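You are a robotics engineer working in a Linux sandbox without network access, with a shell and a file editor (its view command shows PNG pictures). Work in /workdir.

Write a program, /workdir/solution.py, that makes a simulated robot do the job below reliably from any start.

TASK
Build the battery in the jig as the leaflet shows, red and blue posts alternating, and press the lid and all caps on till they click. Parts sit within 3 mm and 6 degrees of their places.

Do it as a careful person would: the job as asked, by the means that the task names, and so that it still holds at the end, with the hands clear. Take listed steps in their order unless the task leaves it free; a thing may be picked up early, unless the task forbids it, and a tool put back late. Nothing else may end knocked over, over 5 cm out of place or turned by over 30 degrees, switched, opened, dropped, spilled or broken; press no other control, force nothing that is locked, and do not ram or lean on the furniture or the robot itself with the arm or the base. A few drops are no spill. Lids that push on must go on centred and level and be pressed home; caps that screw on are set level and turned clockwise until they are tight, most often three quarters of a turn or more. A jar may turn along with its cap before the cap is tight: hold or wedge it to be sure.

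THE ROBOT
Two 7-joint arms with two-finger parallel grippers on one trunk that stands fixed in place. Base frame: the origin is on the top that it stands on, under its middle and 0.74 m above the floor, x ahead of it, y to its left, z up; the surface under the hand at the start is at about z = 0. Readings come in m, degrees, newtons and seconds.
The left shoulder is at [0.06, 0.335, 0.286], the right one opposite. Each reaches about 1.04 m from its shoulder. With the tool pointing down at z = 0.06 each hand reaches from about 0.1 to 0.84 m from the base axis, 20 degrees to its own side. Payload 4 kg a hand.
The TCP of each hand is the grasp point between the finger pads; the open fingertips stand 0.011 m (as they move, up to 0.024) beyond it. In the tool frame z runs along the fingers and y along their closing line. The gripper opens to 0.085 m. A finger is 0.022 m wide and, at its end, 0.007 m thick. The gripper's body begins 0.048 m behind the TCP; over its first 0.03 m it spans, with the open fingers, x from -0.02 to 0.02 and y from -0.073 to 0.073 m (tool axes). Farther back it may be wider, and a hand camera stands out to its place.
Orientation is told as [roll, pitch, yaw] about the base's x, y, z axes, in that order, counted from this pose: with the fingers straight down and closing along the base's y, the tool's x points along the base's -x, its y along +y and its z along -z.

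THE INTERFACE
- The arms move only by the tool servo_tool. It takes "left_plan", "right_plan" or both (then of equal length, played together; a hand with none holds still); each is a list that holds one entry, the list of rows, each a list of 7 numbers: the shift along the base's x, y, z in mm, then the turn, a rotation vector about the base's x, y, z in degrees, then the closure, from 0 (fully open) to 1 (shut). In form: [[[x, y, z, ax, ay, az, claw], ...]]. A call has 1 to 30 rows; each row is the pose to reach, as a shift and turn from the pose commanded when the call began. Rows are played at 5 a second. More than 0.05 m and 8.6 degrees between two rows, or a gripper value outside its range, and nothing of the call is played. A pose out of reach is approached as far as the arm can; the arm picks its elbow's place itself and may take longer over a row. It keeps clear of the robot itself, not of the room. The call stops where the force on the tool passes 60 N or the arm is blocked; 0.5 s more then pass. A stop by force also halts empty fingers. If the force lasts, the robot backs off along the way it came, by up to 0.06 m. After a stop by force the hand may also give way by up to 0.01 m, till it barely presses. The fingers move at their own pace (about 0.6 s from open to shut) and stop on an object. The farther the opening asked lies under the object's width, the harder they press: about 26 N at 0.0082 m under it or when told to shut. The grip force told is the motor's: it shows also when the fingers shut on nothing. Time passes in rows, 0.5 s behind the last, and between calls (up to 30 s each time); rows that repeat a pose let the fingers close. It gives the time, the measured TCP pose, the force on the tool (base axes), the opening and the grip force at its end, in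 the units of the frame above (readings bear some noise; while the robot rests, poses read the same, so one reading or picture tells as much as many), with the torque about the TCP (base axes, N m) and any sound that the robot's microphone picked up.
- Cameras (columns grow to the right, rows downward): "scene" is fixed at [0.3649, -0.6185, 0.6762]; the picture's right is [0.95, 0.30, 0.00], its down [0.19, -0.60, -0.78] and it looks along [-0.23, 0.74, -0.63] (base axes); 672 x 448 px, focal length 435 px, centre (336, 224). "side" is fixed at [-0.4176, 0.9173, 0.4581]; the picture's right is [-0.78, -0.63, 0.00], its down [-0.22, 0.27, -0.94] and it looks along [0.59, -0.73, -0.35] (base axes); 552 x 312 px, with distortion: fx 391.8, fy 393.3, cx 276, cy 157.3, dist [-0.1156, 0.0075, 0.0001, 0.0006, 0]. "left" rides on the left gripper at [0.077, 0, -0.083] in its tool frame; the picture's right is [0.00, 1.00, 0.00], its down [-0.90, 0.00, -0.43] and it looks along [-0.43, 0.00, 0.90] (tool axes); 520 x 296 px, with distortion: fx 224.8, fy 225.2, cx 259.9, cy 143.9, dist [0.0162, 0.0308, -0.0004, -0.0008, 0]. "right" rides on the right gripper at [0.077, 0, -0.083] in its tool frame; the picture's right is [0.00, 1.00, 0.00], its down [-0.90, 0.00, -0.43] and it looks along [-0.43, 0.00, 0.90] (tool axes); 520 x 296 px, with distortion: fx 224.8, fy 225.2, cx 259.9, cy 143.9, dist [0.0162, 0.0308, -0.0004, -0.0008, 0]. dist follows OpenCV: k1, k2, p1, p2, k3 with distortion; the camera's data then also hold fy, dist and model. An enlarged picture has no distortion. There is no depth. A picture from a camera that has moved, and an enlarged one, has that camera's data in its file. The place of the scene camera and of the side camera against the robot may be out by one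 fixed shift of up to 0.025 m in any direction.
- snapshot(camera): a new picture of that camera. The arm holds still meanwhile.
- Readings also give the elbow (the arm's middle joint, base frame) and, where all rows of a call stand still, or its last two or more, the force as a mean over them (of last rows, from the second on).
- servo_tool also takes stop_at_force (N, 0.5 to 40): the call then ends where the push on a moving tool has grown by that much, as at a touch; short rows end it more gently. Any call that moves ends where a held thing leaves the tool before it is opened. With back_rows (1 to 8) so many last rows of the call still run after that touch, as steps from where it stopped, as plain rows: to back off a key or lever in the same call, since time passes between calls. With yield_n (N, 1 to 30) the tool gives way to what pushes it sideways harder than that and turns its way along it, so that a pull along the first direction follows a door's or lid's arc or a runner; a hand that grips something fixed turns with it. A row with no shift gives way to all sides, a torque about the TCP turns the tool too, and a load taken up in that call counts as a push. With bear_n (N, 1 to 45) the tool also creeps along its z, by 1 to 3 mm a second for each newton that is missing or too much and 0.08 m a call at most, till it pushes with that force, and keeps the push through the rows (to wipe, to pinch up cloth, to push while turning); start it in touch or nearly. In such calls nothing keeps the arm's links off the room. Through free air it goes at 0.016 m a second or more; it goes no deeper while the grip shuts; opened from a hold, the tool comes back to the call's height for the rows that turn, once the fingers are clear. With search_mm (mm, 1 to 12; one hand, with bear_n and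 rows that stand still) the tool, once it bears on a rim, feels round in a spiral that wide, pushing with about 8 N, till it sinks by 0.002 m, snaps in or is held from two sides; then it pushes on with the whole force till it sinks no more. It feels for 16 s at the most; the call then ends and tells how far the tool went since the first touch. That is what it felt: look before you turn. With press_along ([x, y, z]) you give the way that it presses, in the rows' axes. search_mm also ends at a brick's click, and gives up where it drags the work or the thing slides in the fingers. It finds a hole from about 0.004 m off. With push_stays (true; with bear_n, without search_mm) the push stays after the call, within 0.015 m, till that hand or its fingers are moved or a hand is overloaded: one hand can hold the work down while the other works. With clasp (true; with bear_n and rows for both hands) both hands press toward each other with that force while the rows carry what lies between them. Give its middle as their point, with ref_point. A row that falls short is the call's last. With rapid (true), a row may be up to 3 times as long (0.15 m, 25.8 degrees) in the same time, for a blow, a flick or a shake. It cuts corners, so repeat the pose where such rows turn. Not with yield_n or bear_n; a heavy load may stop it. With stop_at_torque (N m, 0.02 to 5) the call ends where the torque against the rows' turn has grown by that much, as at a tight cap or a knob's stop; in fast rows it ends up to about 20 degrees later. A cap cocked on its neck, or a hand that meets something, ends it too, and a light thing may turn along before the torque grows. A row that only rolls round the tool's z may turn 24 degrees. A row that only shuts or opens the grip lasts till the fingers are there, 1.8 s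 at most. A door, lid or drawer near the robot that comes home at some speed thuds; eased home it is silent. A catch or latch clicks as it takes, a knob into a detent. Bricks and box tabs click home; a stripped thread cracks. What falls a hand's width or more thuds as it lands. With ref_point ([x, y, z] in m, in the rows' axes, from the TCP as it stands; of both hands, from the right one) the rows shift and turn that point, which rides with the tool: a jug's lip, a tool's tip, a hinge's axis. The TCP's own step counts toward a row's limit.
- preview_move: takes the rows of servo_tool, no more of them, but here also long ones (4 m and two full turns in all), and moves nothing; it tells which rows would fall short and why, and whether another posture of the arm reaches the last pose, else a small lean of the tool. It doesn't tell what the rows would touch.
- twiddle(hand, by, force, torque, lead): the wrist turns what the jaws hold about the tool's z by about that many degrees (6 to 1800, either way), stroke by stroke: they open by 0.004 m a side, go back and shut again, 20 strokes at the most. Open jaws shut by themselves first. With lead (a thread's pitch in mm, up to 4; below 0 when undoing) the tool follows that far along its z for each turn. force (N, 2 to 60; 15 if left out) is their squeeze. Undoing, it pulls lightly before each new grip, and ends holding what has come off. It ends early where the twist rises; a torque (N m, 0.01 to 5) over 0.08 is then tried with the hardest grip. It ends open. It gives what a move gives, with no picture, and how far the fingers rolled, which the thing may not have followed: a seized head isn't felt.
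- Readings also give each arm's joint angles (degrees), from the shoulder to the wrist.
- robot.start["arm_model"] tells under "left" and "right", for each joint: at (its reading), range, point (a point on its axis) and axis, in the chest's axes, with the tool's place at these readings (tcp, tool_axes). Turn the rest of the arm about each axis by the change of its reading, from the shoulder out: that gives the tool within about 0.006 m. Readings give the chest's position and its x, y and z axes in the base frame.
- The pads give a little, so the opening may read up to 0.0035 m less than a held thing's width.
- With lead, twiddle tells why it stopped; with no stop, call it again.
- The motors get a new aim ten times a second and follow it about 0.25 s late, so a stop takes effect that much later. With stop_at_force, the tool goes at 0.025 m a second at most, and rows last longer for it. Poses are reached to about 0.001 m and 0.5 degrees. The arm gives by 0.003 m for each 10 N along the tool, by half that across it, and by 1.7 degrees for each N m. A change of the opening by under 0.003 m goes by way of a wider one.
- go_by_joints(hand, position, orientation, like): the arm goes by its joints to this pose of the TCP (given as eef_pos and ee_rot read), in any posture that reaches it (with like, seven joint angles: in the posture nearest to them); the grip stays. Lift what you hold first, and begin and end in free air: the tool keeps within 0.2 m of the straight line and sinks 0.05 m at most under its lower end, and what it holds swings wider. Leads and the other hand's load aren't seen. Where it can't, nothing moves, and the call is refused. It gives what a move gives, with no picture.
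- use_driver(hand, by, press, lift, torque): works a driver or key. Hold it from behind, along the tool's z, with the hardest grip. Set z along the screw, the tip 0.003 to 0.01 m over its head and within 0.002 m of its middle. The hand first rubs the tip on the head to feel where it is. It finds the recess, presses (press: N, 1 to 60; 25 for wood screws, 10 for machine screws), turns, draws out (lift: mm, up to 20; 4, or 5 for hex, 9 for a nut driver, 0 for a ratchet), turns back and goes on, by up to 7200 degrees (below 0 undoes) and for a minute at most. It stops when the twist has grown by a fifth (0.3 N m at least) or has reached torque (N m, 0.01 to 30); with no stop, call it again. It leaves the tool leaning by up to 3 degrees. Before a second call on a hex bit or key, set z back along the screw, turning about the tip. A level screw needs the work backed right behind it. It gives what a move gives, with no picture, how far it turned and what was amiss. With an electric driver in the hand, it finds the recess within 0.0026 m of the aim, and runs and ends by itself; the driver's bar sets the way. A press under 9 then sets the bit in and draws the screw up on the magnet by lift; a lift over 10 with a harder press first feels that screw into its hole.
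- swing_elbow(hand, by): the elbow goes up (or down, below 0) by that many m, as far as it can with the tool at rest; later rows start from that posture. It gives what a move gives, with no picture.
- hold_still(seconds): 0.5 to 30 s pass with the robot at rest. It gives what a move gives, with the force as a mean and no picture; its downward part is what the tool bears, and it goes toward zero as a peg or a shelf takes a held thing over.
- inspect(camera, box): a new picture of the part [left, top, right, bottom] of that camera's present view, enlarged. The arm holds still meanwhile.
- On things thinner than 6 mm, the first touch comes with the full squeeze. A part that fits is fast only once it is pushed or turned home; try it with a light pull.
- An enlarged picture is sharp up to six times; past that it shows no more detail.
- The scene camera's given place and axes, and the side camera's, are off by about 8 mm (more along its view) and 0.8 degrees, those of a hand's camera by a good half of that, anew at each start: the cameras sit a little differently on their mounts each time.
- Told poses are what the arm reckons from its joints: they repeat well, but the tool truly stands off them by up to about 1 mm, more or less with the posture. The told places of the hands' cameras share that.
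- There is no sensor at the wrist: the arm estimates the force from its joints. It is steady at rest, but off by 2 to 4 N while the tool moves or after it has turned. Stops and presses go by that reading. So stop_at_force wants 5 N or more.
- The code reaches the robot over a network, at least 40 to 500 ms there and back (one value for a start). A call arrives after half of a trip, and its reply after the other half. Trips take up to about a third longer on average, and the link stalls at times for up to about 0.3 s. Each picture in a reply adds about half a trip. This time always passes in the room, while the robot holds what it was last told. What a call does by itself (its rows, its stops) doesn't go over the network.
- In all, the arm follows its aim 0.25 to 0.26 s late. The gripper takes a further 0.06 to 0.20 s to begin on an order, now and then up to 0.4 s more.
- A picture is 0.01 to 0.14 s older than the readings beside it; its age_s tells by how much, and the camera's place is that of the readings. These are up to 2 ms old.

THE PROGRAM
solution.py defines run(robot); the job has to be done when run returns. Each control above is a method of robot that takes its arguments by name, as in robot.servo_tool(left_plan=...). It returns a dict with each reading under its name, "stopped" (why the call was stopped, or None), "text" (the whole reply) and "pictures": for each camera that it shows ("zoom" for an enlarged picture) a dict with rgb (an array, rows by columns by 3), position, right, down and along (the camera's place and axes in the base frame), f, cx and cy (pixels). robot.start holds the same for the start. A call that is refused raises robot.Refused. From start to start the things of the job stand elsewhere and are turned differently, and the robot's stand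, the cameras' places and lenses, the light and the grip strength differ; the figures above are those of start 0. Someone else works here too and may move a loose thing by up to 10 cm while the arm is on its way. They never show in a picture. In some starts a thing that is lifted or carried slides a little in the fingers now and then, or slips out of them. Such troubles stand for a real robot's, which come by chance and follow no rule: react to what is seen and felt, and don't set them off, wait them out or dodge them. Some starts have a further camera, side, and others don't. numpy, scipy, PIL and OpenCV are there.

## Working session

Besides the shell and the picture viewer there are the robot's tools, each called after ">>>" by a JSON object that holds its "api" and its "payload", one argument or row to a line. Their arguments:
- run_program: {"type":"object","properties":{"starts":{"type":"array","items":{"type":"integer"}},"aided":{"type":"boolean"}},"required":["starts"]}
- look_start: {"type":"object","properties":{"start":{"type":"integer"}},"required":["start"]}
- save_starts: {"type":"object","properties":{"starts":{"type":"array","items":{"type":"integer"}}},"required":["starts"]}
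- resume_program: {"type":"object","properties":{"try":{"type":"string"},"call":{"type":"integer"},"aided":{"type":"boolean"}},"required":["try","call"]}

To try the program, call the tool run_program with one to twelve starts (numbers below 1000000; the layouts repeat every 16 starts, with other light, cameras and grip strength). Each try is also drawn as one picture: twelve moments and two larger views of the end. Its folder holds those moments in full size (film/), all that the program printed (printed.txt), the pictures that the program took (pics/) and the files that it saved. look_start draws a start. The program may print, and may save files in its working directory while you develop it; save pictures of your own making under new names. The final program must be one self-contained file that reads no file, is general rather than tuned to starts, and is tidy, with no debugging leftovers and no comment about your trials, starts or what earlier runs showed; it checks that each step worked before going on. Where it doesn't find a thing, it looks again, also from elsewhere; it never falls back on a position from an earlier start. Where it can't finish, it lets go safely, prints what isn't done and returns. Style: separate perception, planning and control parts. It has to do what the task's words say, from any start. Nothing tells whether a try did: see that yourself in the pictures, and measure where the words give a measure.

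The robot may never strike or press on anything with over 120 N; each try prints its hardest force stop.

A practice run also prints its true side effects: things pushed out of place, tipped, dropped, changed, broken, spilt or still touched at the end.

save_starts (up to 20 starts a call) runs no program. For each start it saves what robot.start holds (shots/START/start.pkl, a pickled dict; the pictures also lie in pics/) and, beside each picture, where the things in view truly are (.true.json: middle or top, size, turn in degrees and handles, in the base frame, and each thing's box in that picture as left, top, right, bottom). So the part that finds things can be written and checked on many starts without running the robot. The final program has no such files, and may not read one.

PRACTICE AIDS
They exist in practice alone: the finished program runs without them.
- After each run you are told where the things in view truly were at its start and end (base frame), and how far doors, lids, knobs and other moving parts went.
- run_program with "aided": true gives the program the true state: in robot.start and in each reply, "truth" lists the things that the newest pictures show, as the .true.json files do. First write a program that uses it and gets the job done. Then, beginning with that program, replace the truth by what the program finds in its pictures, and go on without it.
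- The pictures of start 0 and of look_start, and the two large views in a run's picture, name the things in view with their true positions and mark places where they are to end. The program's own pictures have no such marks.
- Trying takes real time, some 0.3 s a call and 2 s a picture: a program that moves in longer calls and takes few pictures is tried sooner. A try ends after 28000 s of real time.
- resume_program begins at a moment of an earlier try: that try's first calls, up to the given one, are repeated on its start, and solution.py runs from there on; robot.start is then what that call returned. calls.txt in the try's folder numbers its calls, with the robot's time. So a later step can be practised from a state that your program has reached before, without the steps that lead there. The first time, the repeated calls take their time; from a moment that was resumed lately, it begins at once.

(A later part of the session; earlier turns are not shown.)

```bash
cd /workdir && cat src/d_planning.py
```

```text
# ======================================================================================================
# Planning
# ======================================================================================================

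class Chain:
    """One arm with its elbow at the top. A posture lists azimuth, shoulder, elbow, twist, bend and roll."""

    UPPER, FORE, HAND = 0.4208, 0.3143, 0.3095
    LOW = np.array([-165, 2, 15, -120, 12, -184])
    HIGH = np.array([165, 115, 142, 120, 112, 184])
    PACE = np.array([30, 30, 40, 45, 45, 45])

    def __init__(self, shoulder):
        self.shoulder = shoulder
        self.outward = np.sign(shoulder[1])
        self.column = placed(frame(shoulder * [1, 1, 0]), COLUMN)
        stations = itertools.product(range(-112, 113, 14), (0.22, 0.32, 0.42, 0.52, 0.62), (0.16, 0.25, 0.35), (0, 25),
                                     range(-150, 151, 60))
        lattice = self.hovering(*np.array(list(stations)).T)
        self.viewpoints = lattice[self.slack(self.posture(lattice)) > 10]

    def hovering(self, azimuth, radius, height, lean=0.0, roll=0.0):
        """Tool poses round the arm's base; without a roll the camera is on the outer side."""
        return (frame(self.shoulder * [1, 1, 0]) @ turn('z', azimuth) @ shift(radius, 0, height)
                @ turn('z', roll) @ turn('x', 180) @ turn('y', lean))

    def parked(self, roll=0.0):
        return self.hovering(60 * self.outward, 0.46, 0.35, roll=roll)

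    def posture(self, tool, near_roll=0.0):
        wrist = tool[..., :3, 3] - self.HAND * tool[..., :3, 2] - self.shoulder
        fold = (norm(wrist) ** 2 - self.UPPER ** 2 - self.FORE ** 2) / (2 * self.UPPER * self.FORE)
        elbow = np.arccos(np.clip(fold, -1, 1))
        shoulder = (np.arctan2(norm(wrist[..., :2]), wrist[..., 2])
                    - np.arctan2(self.FORE * np.sin(elbow), self.UPPER + self.FORE * np.cos(elbow)))
        azimuth = np.arctan2(wrist[..., 1], wrist[..., 0])
        hand = turn('y', -np.degrees(shoulder + elbow)) @ turn('z', -np.degrees(azimuth)) @ tool
        twist = np.arctan2(hand[..., 1, 2], hand[..., 0, 2])
        bend = np.arccos(np.clip(hand[..., 2, 2], -1, 1))
        roll = np.radians(near_roll + wrap(np.degrees(np.arctan2(-hand[..., 2, 1], hand[..., 2, 0])) - near_roll))
        return np.degrees(np.stack([azimuth, shoulder, elbow, twist, bend, roll], -1))

    def forward(self, posture):
        """The elbow's place and the tool's pose."""
        azimuth, shoulder, elbow, twist, bend, roll = np.moveaxis(posture, -1, 0)
        upper = frame(self.shoulder) @ turn('z', azimuth) @ turn('y', shoulder) @ shift(z=self.UPPER)
        fore = upper @ turn('y', elbow) @ shift(z=self.FORE)
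        tool = fore @ turn('z', twist) @ turn('y', bend) @ shift(z=self.HAND) @ turn('z', roll + 180)
        return upper[..., :3, 3], tool

    def slack(self, posture):
        return np.minimum(posture - self.LOW, self.HIGH - posture).min(-1)

    def seconds(self, a, b):
        return norm((a - b) / self.PACE)

    def links(self, elbow, tool):
        wrist = tool[..., :3, 3] - self.HAND * tool[..., :3, 2]
        return together(rod(self.shoulder, elbow, 0.06), rod(elbow, wrist, 0.052))

    def body(self, tool, hand, elbow=None):
        elbow = self.forward(self.posture(tool))[0] if elbow is None else elbow
        return np.concatenate([self.column, self.links(elbow, tool), placed(tool, hand)])


class Space:
    """The room that one arm has among the obstacles, with its posture and the poses at which it has failed."""

    ROOMY = 0.035
    CRUISE = 0.07

    def __init__(self, chain, obstacles, now, shunned):
        self.chain, self.obstacles, self.now, self.shunned = chain, obstacles, now, shunned

    def clearance(self, tools, hand, far, slack=0.0):
        """How far the arm keeps from everything at each tool pose; below zero where it cannot be."""
        postures = self.chain.posture(tools)
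        hand = placed(tools, hand)
        links = self.chain.links(self.chain.forward(postures)[0], tools)
        least = np.where(self.chain.slack(postures) > slack, bounds(hand)[0][..., 2].min(1), -1.0)
        able = least > 0
        least[able] = np.minimum(gaps(hand[able], np.concatenate([self.obstacles, self.chain.column]), far),
                                 gaps(links[able], self.obstacles, far))
        return least

    def shunning(self, tools):
        """For each tool pose a cost for the arm's failures near it."""
        failed = np.reshape(self.shunned, (-1, 1, 4, 4))
        return 8 * np.maximum(1 - distance(tools, failed) / 0.1 - turn_between(tools, failed) / 30, 0).sum(0)

    def leg(self, a, b, step):
        return self.chain.forward(np.linspace(a, b, int(np.abs(b - a).max() / step) + 3))[1]

    def leg_cost(self, a, b, hand, allowed):
        tools = self.leg(a, b, 2.0)[1:-1]
        clear = self.clearance(tools, hand, self.ROOMY, -np.inf)
        if clear.min() < allowed:
            return np.inf
        low = np.minimum(bounds(placed(tools, hand))[0][..., 2].min(1) / self.CRUISE, 1)
        return 0.2 + self.chain.seconds(a, b) * (1 + np.mean(25 * (1 - clear / self.ROOMY) ** 2 + 8 * (1 - low)))

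    def waypoints(self, posture):
        """Postures over one end of a way, and high ones all round the arm's base."""
        chain, end = self.chain, self.chain.forward(posture)[1]
        away = unit((end[:3, 3] - chain.shoulder) * [1, 1, 0])
        poses = [moved(end, up * UP + out * away)
                 for up in (0.0, 0.04, 0.09, 0.16, 0.26) for out in (-0.07, 0.0, 0.07) if up or out]
        poses += [end @ shift(z=-back) for back in (0.05, 0.11, 0.17)]
        for radius, height in ((0.32, 0.2), (0.38, 0.36)):
            poses += list(chain.hovering(np.arange(-100, 101, 25), radius, height, roll=-posture[5]))
        postures = chain.posture(np.array(poses), posture[5])
        return postures[chain.slack(postures) > min(chain.slack(posture) - 3, 0)]

    def route(self, goal, hand):
        """Closely spaced tool poses along a clear way, or None."""
        ends = [self.now, self.chain.posture(goal)]
        nodes = np.concatenate([ends, *map(self.waypoints, ends)])
        clear = self.clearance(self.chain.forward(nodes)[1], hand, self.ROOMY, -np.inf)
        allowed = np.clip(clear[:2].min() - MM, -0.02, 0)
        nodes = nodes[(clear > 0) | (np.arange(len(nodes)) < 2)]
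        costs = 0.2 + self.chain.seconds(nodes[:, None], nodes[None])
        known = set()
        while True:
            total, towards = dijkstra(costs, indices=1, return_predecessors=True)
            if not np.isfinite(total[0]):
                return None
            legs = [(0, towards[0])]
            while legs[-1][1] != 1:
                legs.append((legs[-1][1], towards[legs[-1][1]]))
            if known.issuperset(legs):
                return np.concatenate([self.leg(nodes[a], nodes[b], 0.5) for a, b in legs])
            for a, b in set(legs) - known:
                costs[a, b] = costs[b, a] = self.leg_cost(nodes[a], nodes[b], hand, allowed)
                known |= {(a, b), (b, a)}


# ---- Where to look from -------------------------------------------------------------------------------

@dataclass(eq=False)
class Target:
    """A place that is to be seen from several sides; a camera that is named is to be turned well between views.

    A lead is a target at a coloured spot, which may belong to a part of some kinds.
    """

    point: np.ndarray
    radius: float
    wanted: int = 3
    camera: Camera = None
    spot: Spot = None
    kinds: list = None
    views: list = field(default_factory=list)

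    def worth(self, camera, lenses):
        sight = lenses[:, :3, 3] - self.point
        novelty = np.full(len(lenses), float(self.camera in (None, camera)))
        for view in self.views:
            novelty = np.minimum(novelty, turn_between(lenses, view.pose) / 110 if self.camera
                                 else angle_between(sight, view.eye - self.point) / 35)
        return (novelty > 0.45) * (angle_between(sight, UP) < 55) * (novelty * np.minimum(0.33 / norm(sight), 1)) ** 2


def best_viewpoint(space, camera, targets, boxes):
    """The value and the tool pose of the arm's best next view, and the targets that it shows."""
    chain, points = space.chain, np.array([target.point for target in targets])
    tools, lenses = chain.viewpoints, camera.lens(chain.viewpoints)
    pixels, depth = camera.pixels(tools, points)
    margin = (np.array([target.radius for target in targets]) * 0.8 * camera.focal / depth)[..., None]
    gains = np.stack([target.worth(camera, lenses) for target in targets], 1)
    gains *= space.shunning(tools)[:, None] == 0
    gains *= ((pixels > margin) & (pixels < camera.size * [1, 0.72] - margin)).all(-1)
    efforts = 4 + chain.seconds(chain.posture(tools), space.now)
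    probes = (points[:, None] + np.array([[0, 0, 8], [7, 0, 4], [-7, 0, 4], [0, 7, 4], [0, -7, 4]]) * MM).reshape(-1, 3)
    best = (0.0, None, [])
    for tried, k in enumerate(np.argsort(-gains.sum(1) / efforts)):
        if gains[k].sum() / efforts[k] <= best[0] * (1 + tried / 200):
            break
        hiding = np.concatenate([boxes, chain.body(tools[k], FINGERS)])
        share = 1 - blocked(probes, lenses[k, :3, 3], hiding).any(0).reshape(len(points), -1).mean(1)
        gain = gains[k] * (share > 0.7) * share ** 5
        if gain.sum() / efforts[k] > best[0] and space.clearance(tools[[k]], OPEN_HAND, 0.03)[0] > 0.02:
            best = (gain.sum() / efforts[k], tools[k], [t for t, g in zip(targets, gain) if g > 0.3 * gain.max()])
    return best


# ---- How to hold a part, and where to take it ---------------------------------------------------------

BACK = shift(z=-0.05)
HOVER, LEAST_LIFT = 0.02, 0.008
SPARES = np.array([6, 4.5, 3, 1.5]) * MM


@dataclass
class Grips:
    """Ways to hold a part: the tool's poses in the part's frame, with the fingers' widths and the costs."""

    poses: np.ndarray
    widths: np.ndarray
    costs: np.ndarray = 0.0


@functools.cache
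def grips_for(kind, step=15):
    """The grips that put enough of the pads on a part and keep the rest of the hand off it."""
    spin, lean, flip, side, depth = np.array(list(itertools.product(
        range(0, 15, step) if kind.round else [0], range(-180, 180, step), [0] if len(kind.spins) > 1 else [0, 180],
        (0, -4, 4, -8, 8), (-1, 1, 3.5, 8)))).T
    found = []
    for pinch in kind.pinches:
        tip = fingertip(pinch.width)
        tools = turn('y', 180 + lean) @ turn('z', flip) @ shift(side * MM, 0, depth * MM - tip)
        patch = np.mgrid[-1:1:9j, 0:1, -1:1:15j].reshape(3, -1).T * [pinch.patch[0], 0, pinch.patch[1]] * MM
        x, _, z = ((patch - tools[:, None, :3, 3]) @ tools[:, :3, :3]).T
        covered = ((np.abs(x) < 10 * MM) & (z < tip - 0.5 * MM)).mean(0)
        tools = turn('z', spin) @ pinch.pose @ tools
        hands = placed(tools @ shift(z=1.5 * MM), hand_boxes(pinch.width + 5 * MM, 0.0))
        good = (covered > 0.3) & (gaps(hands, kind.boxes, MM) > 0)
        costs = pinch.cost - 4 * np.log(covered + 1e-9) + 0.05 * np.abs(side)
        found.append((tools[good], np.full(good.sum(), pinch.width), costs[good]))
    return Grips(*map(np.concatenate, zip(*found)))


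def pokes(point, leans):
    """The ways to set the shut fingertips down on a point."""
    yaw, lean, roll = np.array(list(itertools.product(range(0, 360, 15), leans, range(0, 360, 90)))).T
    tools = turn('z', yaw) @ turn('x', 180 + lean) @ turn('z', roll)
    touching = np.sign(-tools[:, 2, :3].round(3)) * [8 * MM, 7 * MM, fingertip(0)]
    return Grips(moved(tools @ frame(-touching), point + MM * UP), np.zeros(len(tools)), lean / 5)


def finger_spare(space, tool, width):
    """How far the fingers can open on each side of a part."""
    clear = space.clearance(np.array([tool] * len(SPARES)), hand_boxes(width, SPARES), 1.5 * MM)
    return SPARES[np.argmax(clear > clear[-1] - 0.2 * MM)]


def needed_lift(kind, pose):
    return LEAST_LIFT if kind.lowest(pose) < MM else kind.rise + HOVER


def free_lift(space, tool, hand, part):
    """How far the hand is to take a part straight up."""
    lifts = np.linspace(needed_lift(part.kind, part.pose), part.kind.rise + HOVER, 6)
    clear = space.clearance(moved(tool, lifts[:, None] * UP), hand, 6 * MM)
    return lifts[np.argmin(np.r_[clear > clear[0] - 0.5 * MM, False]) - 1]


def rate(space, kind, pose, grips):
    """For each grip the cost of taking or leaving a part at a pose, and the tool's best pose for that."""
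    chain, every = space.chain, pose @ kind.spins[:, None] @ grips.poses
    spin, grip = np.nonzero(every[..., 2, 2] < -0.2)
    for retreat, lift in ((np.eye(4), 0), (BACK, 0), (np.eye(4), needed_lift(kind, pose))):
        free = space.clearance(moved(every[spin, grip] @ retreat, lift * UP),
                               hand_boxes(grips.widths, SPARES[-1])[grip], 0.1 * MM) > 0
        spin, grip = spin[free], grip[free]
    tools, wide = every[spin, grip], hand_boxes(grips.widths, SPARES[1])[grip]
    postures, hands = chain.posture(tools), placed(tools, wide)
    overhang = norm((apply(pose, kind.shape.middle) - (tools @ shift(z=0.02))[:, :3, 3])[:, :2])
    costs = np.full(every.shape[:2], np.inf)
    costs[spin, grip] = (
        1.2 * (angle_between(tools[:, :3, 2], -UP) / 45) ** 2
        + (angle_between(tools[:, :3, 2] - 0.6 * tools[:, :3, 0], -UP) / 65) ** 4
        + 3 * np.maximum(1 - chain.slack(postures) / 12, 0) ** 2
        + 0.08 * chain.seconds(postures, space.now)
        + 2.5 * (gaps(hands[:, :len(FINGERS)], space.obstacles, 0.1 * MM) < 0)
        + 2 * (1 - gaps(hands[:, len(FINGERS):], space.obstacles, 0.008) / 0.008)
        + 5 * (1 - gaps(hands, chain.column, 0.015) / 0.015) ** 2
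        + 300 * np.maximum(overhang - 0.015, 0)
        + space.shunning(tools))
    return costs.min(0), every[costs.argmin(0), np.arange(len(grips.poses))]


def roomy_places(kind, bench, spaces):
    """Places of the bench where a part can be set down, by either arm or both."""
    known = np.array(bench.haunts)
    x, y = np.mgrid[0.1:0.5:0.02, known[:, 1].min():known[:, 1].max():0.02].reshape(2, -1)
    points = np.c_[x, y, 0 * x]
    obstacles = np.concatenate([spaces[0].obstacles, spaces[0].chain.column])
    funnel = together(rod(points, points + 0.03 * UP, 0.0), rod(points + 0.13 * UP, points + 0.2 * UP, 0.06))
    room = np.minimum(gaps(funnel[:, :1], obstacles, 0.07), gaps(funnel[:, 1:], obstacles, 0.07))
    awkward = np.array([np.maximum(np.abs(norm((points - space.chain.shoulder)[:, :2]) - 0.4) - 0.08, 0) ** 2
                        for space in spaces])
    best = {np.argmax(room - cost) for cost in (*awkward, awkward.max(0))}
    return [points[k] for k in sorted(best) if room[k] > kind.shape.radius / 2]


def resting_poses(kind, bench, spaces):
    """The poses in which a part can be set down for a new grip."""
    poses = np.array([level(point + 4 * MM * UP, yaw) @ rest
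                      for point in roomy_places(kind, bench, spaces) for rest in kind.rests
                      for yaw in ([0] if kind.round and abs(rest[2, 2]) > 0.9 else range(0, 360, 45))])
    poses = poses.reshape(-1, 4, 4)
    return poses[gaps(placed(poses, kind.boxes), spaces[0].obstacles, 4 * MM) > 3 * MM]


@dataclass
class Move:
    """One arm's next visit: the tool's pose there, and the fingers' width on the part."""

    cost: float
    arm: int = None
    tool: np.ndarray = None
    width: float = None
    part: Thing = None


def best_move(spaces, part, grips, onward=lambda space, grips: 0.0):
    """The cheapest grip on a part as it lies, given what the grips of an arm will cost from then on."""
    moves = [Move(np.inf)]
    for arm, space in enumerate(spaces):
        costs, tools = rate(space, part.kind, part.pose, grips)
        able = np.isfinite(costs)
        if able.any():
            costs, widths = (costs + grips.costs)[able], grips.widths[able]
            costs += onward(space, Grips(grips.poses[able], widths))
            moves.append(Move(costs.min(), arm, tools[able][costs.argmin()], widths[costs.argmin()], part))
    return min(moves, key=lambda move: move.cost)


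def best_press(spaces, part):
    """The cheapest way to press a part home."""
    return best_move(spaces, part, pokes(np.multiply(part.kind.button, MM), (0, 10, 20)))


def best_drag(spaces, part):
    """The cheapest way to slide a part towards the open under a fingertip: the move, and the shift."""
    slides, obstacles = 0.035 * ALL_ROUND[:, :3, 0], np.concatenate([spaces[0].obstacles, spaces[0].chain.column])
    free = np.all([gaps(placed(moved(part.pose, share * slides + 2 * MM * UP), part.kind.boxes), obstacles, MM) > -MM
                   for share in (0.3, 0.6, 1)], axis=0)
    ends = part.middle + slides
    room = sum(gaps(together(rod(ends + up * UP, ends + (up + MM) * UP, 0.0)), obstacles, 0.04 + up / 2)
               for up in (0, 0.04, 0.1))
    top = np.r_[part.middle[:2], 2 * part.middle[2] - part.kind.lowest(part.pose)]
    offers = [(Move(np.inf), None)]
    for ahead, (rank, slide) in itertools.product((0, 4, 8), enumerate(slides[free][np.argsort(-room[free])][:8])):
        ways = pokes(top + ahead * MM * unit(slide), range(0, 61, 6))
        for arm, space in enumerate(spaces):
            able = np.ones(len(ways.poses), bool)
            for retreat, share in itertools.product((np.eye(4), BACK), (0, 1)):
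                able[able] = space.clearance(moved(ways.poses[able] @ retreat, share * slide), SHUT_HAND, MM) > 0
            seconds = space.chain.seconds(space.chain.posture(ways.poses), space.now)
            costs = np.where(able, ways.costs + seconds + space.shunning(ways.poses) + 2 * rank + 3 * ahead, np.inf)
            offers.append((Move(costs.min(), arm, ways.poses[costs.argmin()], 0.0, part), slide))
    return min(offers, key=lambda offer: offer[0].cost)


class Ways:
    """The cheapest ways to bring parts of a kind to the first of some poses, if need be by way of the others."""

    NEW_GRIP = 3.0

    def __init__(self, kind, poses, spaces):
        self.kind, self.poses, self.remaining = kind, poses, np.zeros(1)
        if len(poses) > 1:
            grips = grips_for(kind)
            tables = np.array([[rate(space, kind, pose, grips)[0] for space in spaces] for pose in poses])
            carries = np.array([(table + tables + grips.costs).min((1, 2)) for table in tables])
            self.remaining = dijkstra(carries + self.NEW_GRIP, indices=0)

    def onward(self, space, grips):
        return np.min([rate(space, self.kind, pose, grips)[0] + remaining
                       for pose, remaining in zip(self.poses, self.remaining) if np.isfinite(remaining)], axis=0)

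    def places(self, space, hold, width):
        """For a held part and each pose: the cost of leaving it there, the pose's number, and the tool's pose."""
        grip = Grips(inverse(hold)[None], np.array([width]))
        offers = []
        for k, pose in enumerate(self.poses):
            (cost,), (tool,) = rate(space, self.kind, moved(pose, 2 * MM * UP), grip)
            offers.append((cost + self.remaining[k], k, moved(tool, -2 * MM * UP)))
        return offers
```

```bash
cd /workdir && grep -h -B1 "TROUBLE a .* has slipped" runs/02[1-8]_*/log.txt | grep -v '^--' | paste - - | sed -E 's/.*reply (\[[^]]*\]).* w [0-9.]+ (heard: [a-z, ]+)?.*(row [0-9]+).*TROUBLE a (.*) has.*/\4 \1 \3 \2/' | cut -c1-110 | sort
```

```text
1213s #444 put right seat [205.6 212.5 116.9 yaw -0.1 tilt 0.0] lean 0	1217s #445 __init__ TROUBLE a vent cap 
519s #271 set_fingers 0.0 -> 16.0 F [-2.1, -0.2, 2.4] 	521s #272 __init__ TROUBLE a cell link has slipped out 
915s #378   reply [0.3248, 0.0171, 0.3425] F [-2.8, 1.1, 0.6] w 0.0 heard: thud	915s #378 __init__ TROUBLE a c
blue terminal cap [0.1759, -0.0178, 0.1672] row 8 
blue terminal cap [0.2129, -0.3049, 0.1685] row 13 heard: thud 
blue terminal cap [0.2798, -0.2345, 0.19] row 9 heard: thud 
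cell link [0.0349, -0.5916, 0.0654] row 9 
cell link [0.0428, -0.1262, 0.0641] row 9 
cell link [0.1773, -0.0845, 0.0569] row 7 
cell link [0.2561, -0.2224, 0.1951] row 8 
cell link [0.2616, 0.123, 0.2536] row 10 heard: thud 
cell link [0.262, 0.0932, 0.1159] row 17 heard: thud 
cell link [0.2629, -0.4182, 0.1194] row 9 
cell link [0.2758, -0.2347, 0.1847] row 11 heard: thud 
cell link [0.2886, -0.4051, 0.125] row 7 
cell link [0.2989, -0.0072, 0.0573] row 8 
cell link [0.3109, -0.4488, 0.1412] row 15 heard: thud 
cell link [0.3782, 0.0345, 0.106] row 9 
cell link [0.4222, -0.0435, 0.0627] row 9 
lid [0.2544, -0.2708, 0.1939] row 8 
lid [0.2668, -0.6761, 0.0866] row 8 
lid [0.2849, -0.4555, 0.1519] row 9 
lid [0.3401, -0.0012, 0.1722] row 13 
lid [0.3404, -0.5567, 0.0852] row 8 
plate group [0.1697, 0.2081, 0.1861] row 15 
plate group [0.1699, 0.2565, 0.1431] row 9 
plate group [0.1703, 0.1086, 0.1423] row 8 
plate group [0.1704, 0.1712, 0.14] row 8 
plate group [0.1708, 0.066, 0.1927] row 17 
plate group [0.1709, 0.0646, 0.1461] row 9 
plate group [0.171, 0.4668, 0.1572] row 11 
plate group [0.1713, 0.4199, 0.1349] row 7 
plate group [0.1714, 0.2627, 0.1353] row 7 
plate group [0.1715, 0.0183, 0.1462] row 9 
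plate group [0.1715, 0.2124, 0.137] row 8 
plate group [0.172, 0.1705, 0.1354] row 7 
plate group [0.2004, -0.0943, 0.2041] row 9 heard: thud 
plate group [0.2127, 0.3032, 0.0431] row 3 
plate group [0.2366, 0.4246, 0.2] row 10 
plate group [0.2372, 0.1571, 0.2369] row 15 
plate group [0.2381, -0.1112, 0.2309] row 11 
plate group [0.24, -0.0639, 0.1389] row 9 
plate group [0.2455, 0.3594, 0.2349] row 11 heard: thud 
plate group [0.2457, 0.3431, 0.2345] row 14 heard: thud 
plate group [0.2479, 0.189, 0.2352] row 12 heard: thud 
plate group [0.2547, 0.2074, 0.1626] row 14 
plate group [0.2615, -0.067, 0.1362] row 8 
plate group [0.2616, 0.167, 0.2589] row 9 heard: thud 
plate group [0.2784, 0.0903, 0.1521] row 11 
plate group [0.2789, -0.0645, 0.1406] row 9 
plate group [0.2803, 0.0149, 0.3158] row 11 heard: thud 
plate group [0.2864, 0.1306, 0.1394] row 3 
plate group [0.2954, 0.0824, 0.1648] row 14 heard: thud 
plate group [0.2988, 0.0916, 0.1302] row 7 
plate group [0.2997, 0.2737, 0.1157] row 21 heard: thud 
plate group [0.3028, 0.182, 0.1416] row 9 
plate group [0.3085, 0.0186, 0.3104] row 9 heard: thud 
plate group [0.3205, 0.4616, 0.0926] row 15 
plate group [0.3439, 0.1047, 0.2193] row 8 heard: thud 
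plate group [0.4197, -0.0621, 0.1957] row 15 heard: thud 
plate group [0.4393, -0.0564, 0.196] row 15 heard: thud 
red terminal cap [0.1427, 0.0508, 0.2021] row 15 heard: thud 
red terminal cap [0.3169, -0.2277, 0.1602] row 14 heard: thud 
red terminal cap [0.3613, -0.2729, 0.1411] row 16 
vent cap [0.1148, -0.0864, 0.1625] row 10 heard: thud 
vent cap [0.125, -0.1387, 0.1774] row 7 
vent cap [0.2076, -0.1672, 0.2052] row 19 heard: thud 
vent cap [0.2411, -0.1105, 0.1903] row 8 
vent cap [0.2463, -0.1868, 0.2048] row 14 heard: thud 
vent cap [0.2528, -0.2239, 0.1968] row 12 heard: thud 
vent cap [0.271, 0.0824, 0.099] row 15 heard: thud 
vent cap [0.3221, -0.0687, 0.3343] row 14 heard: thud 
vent cap [0.3335, -0.2868, 0.1948] row 8 
```

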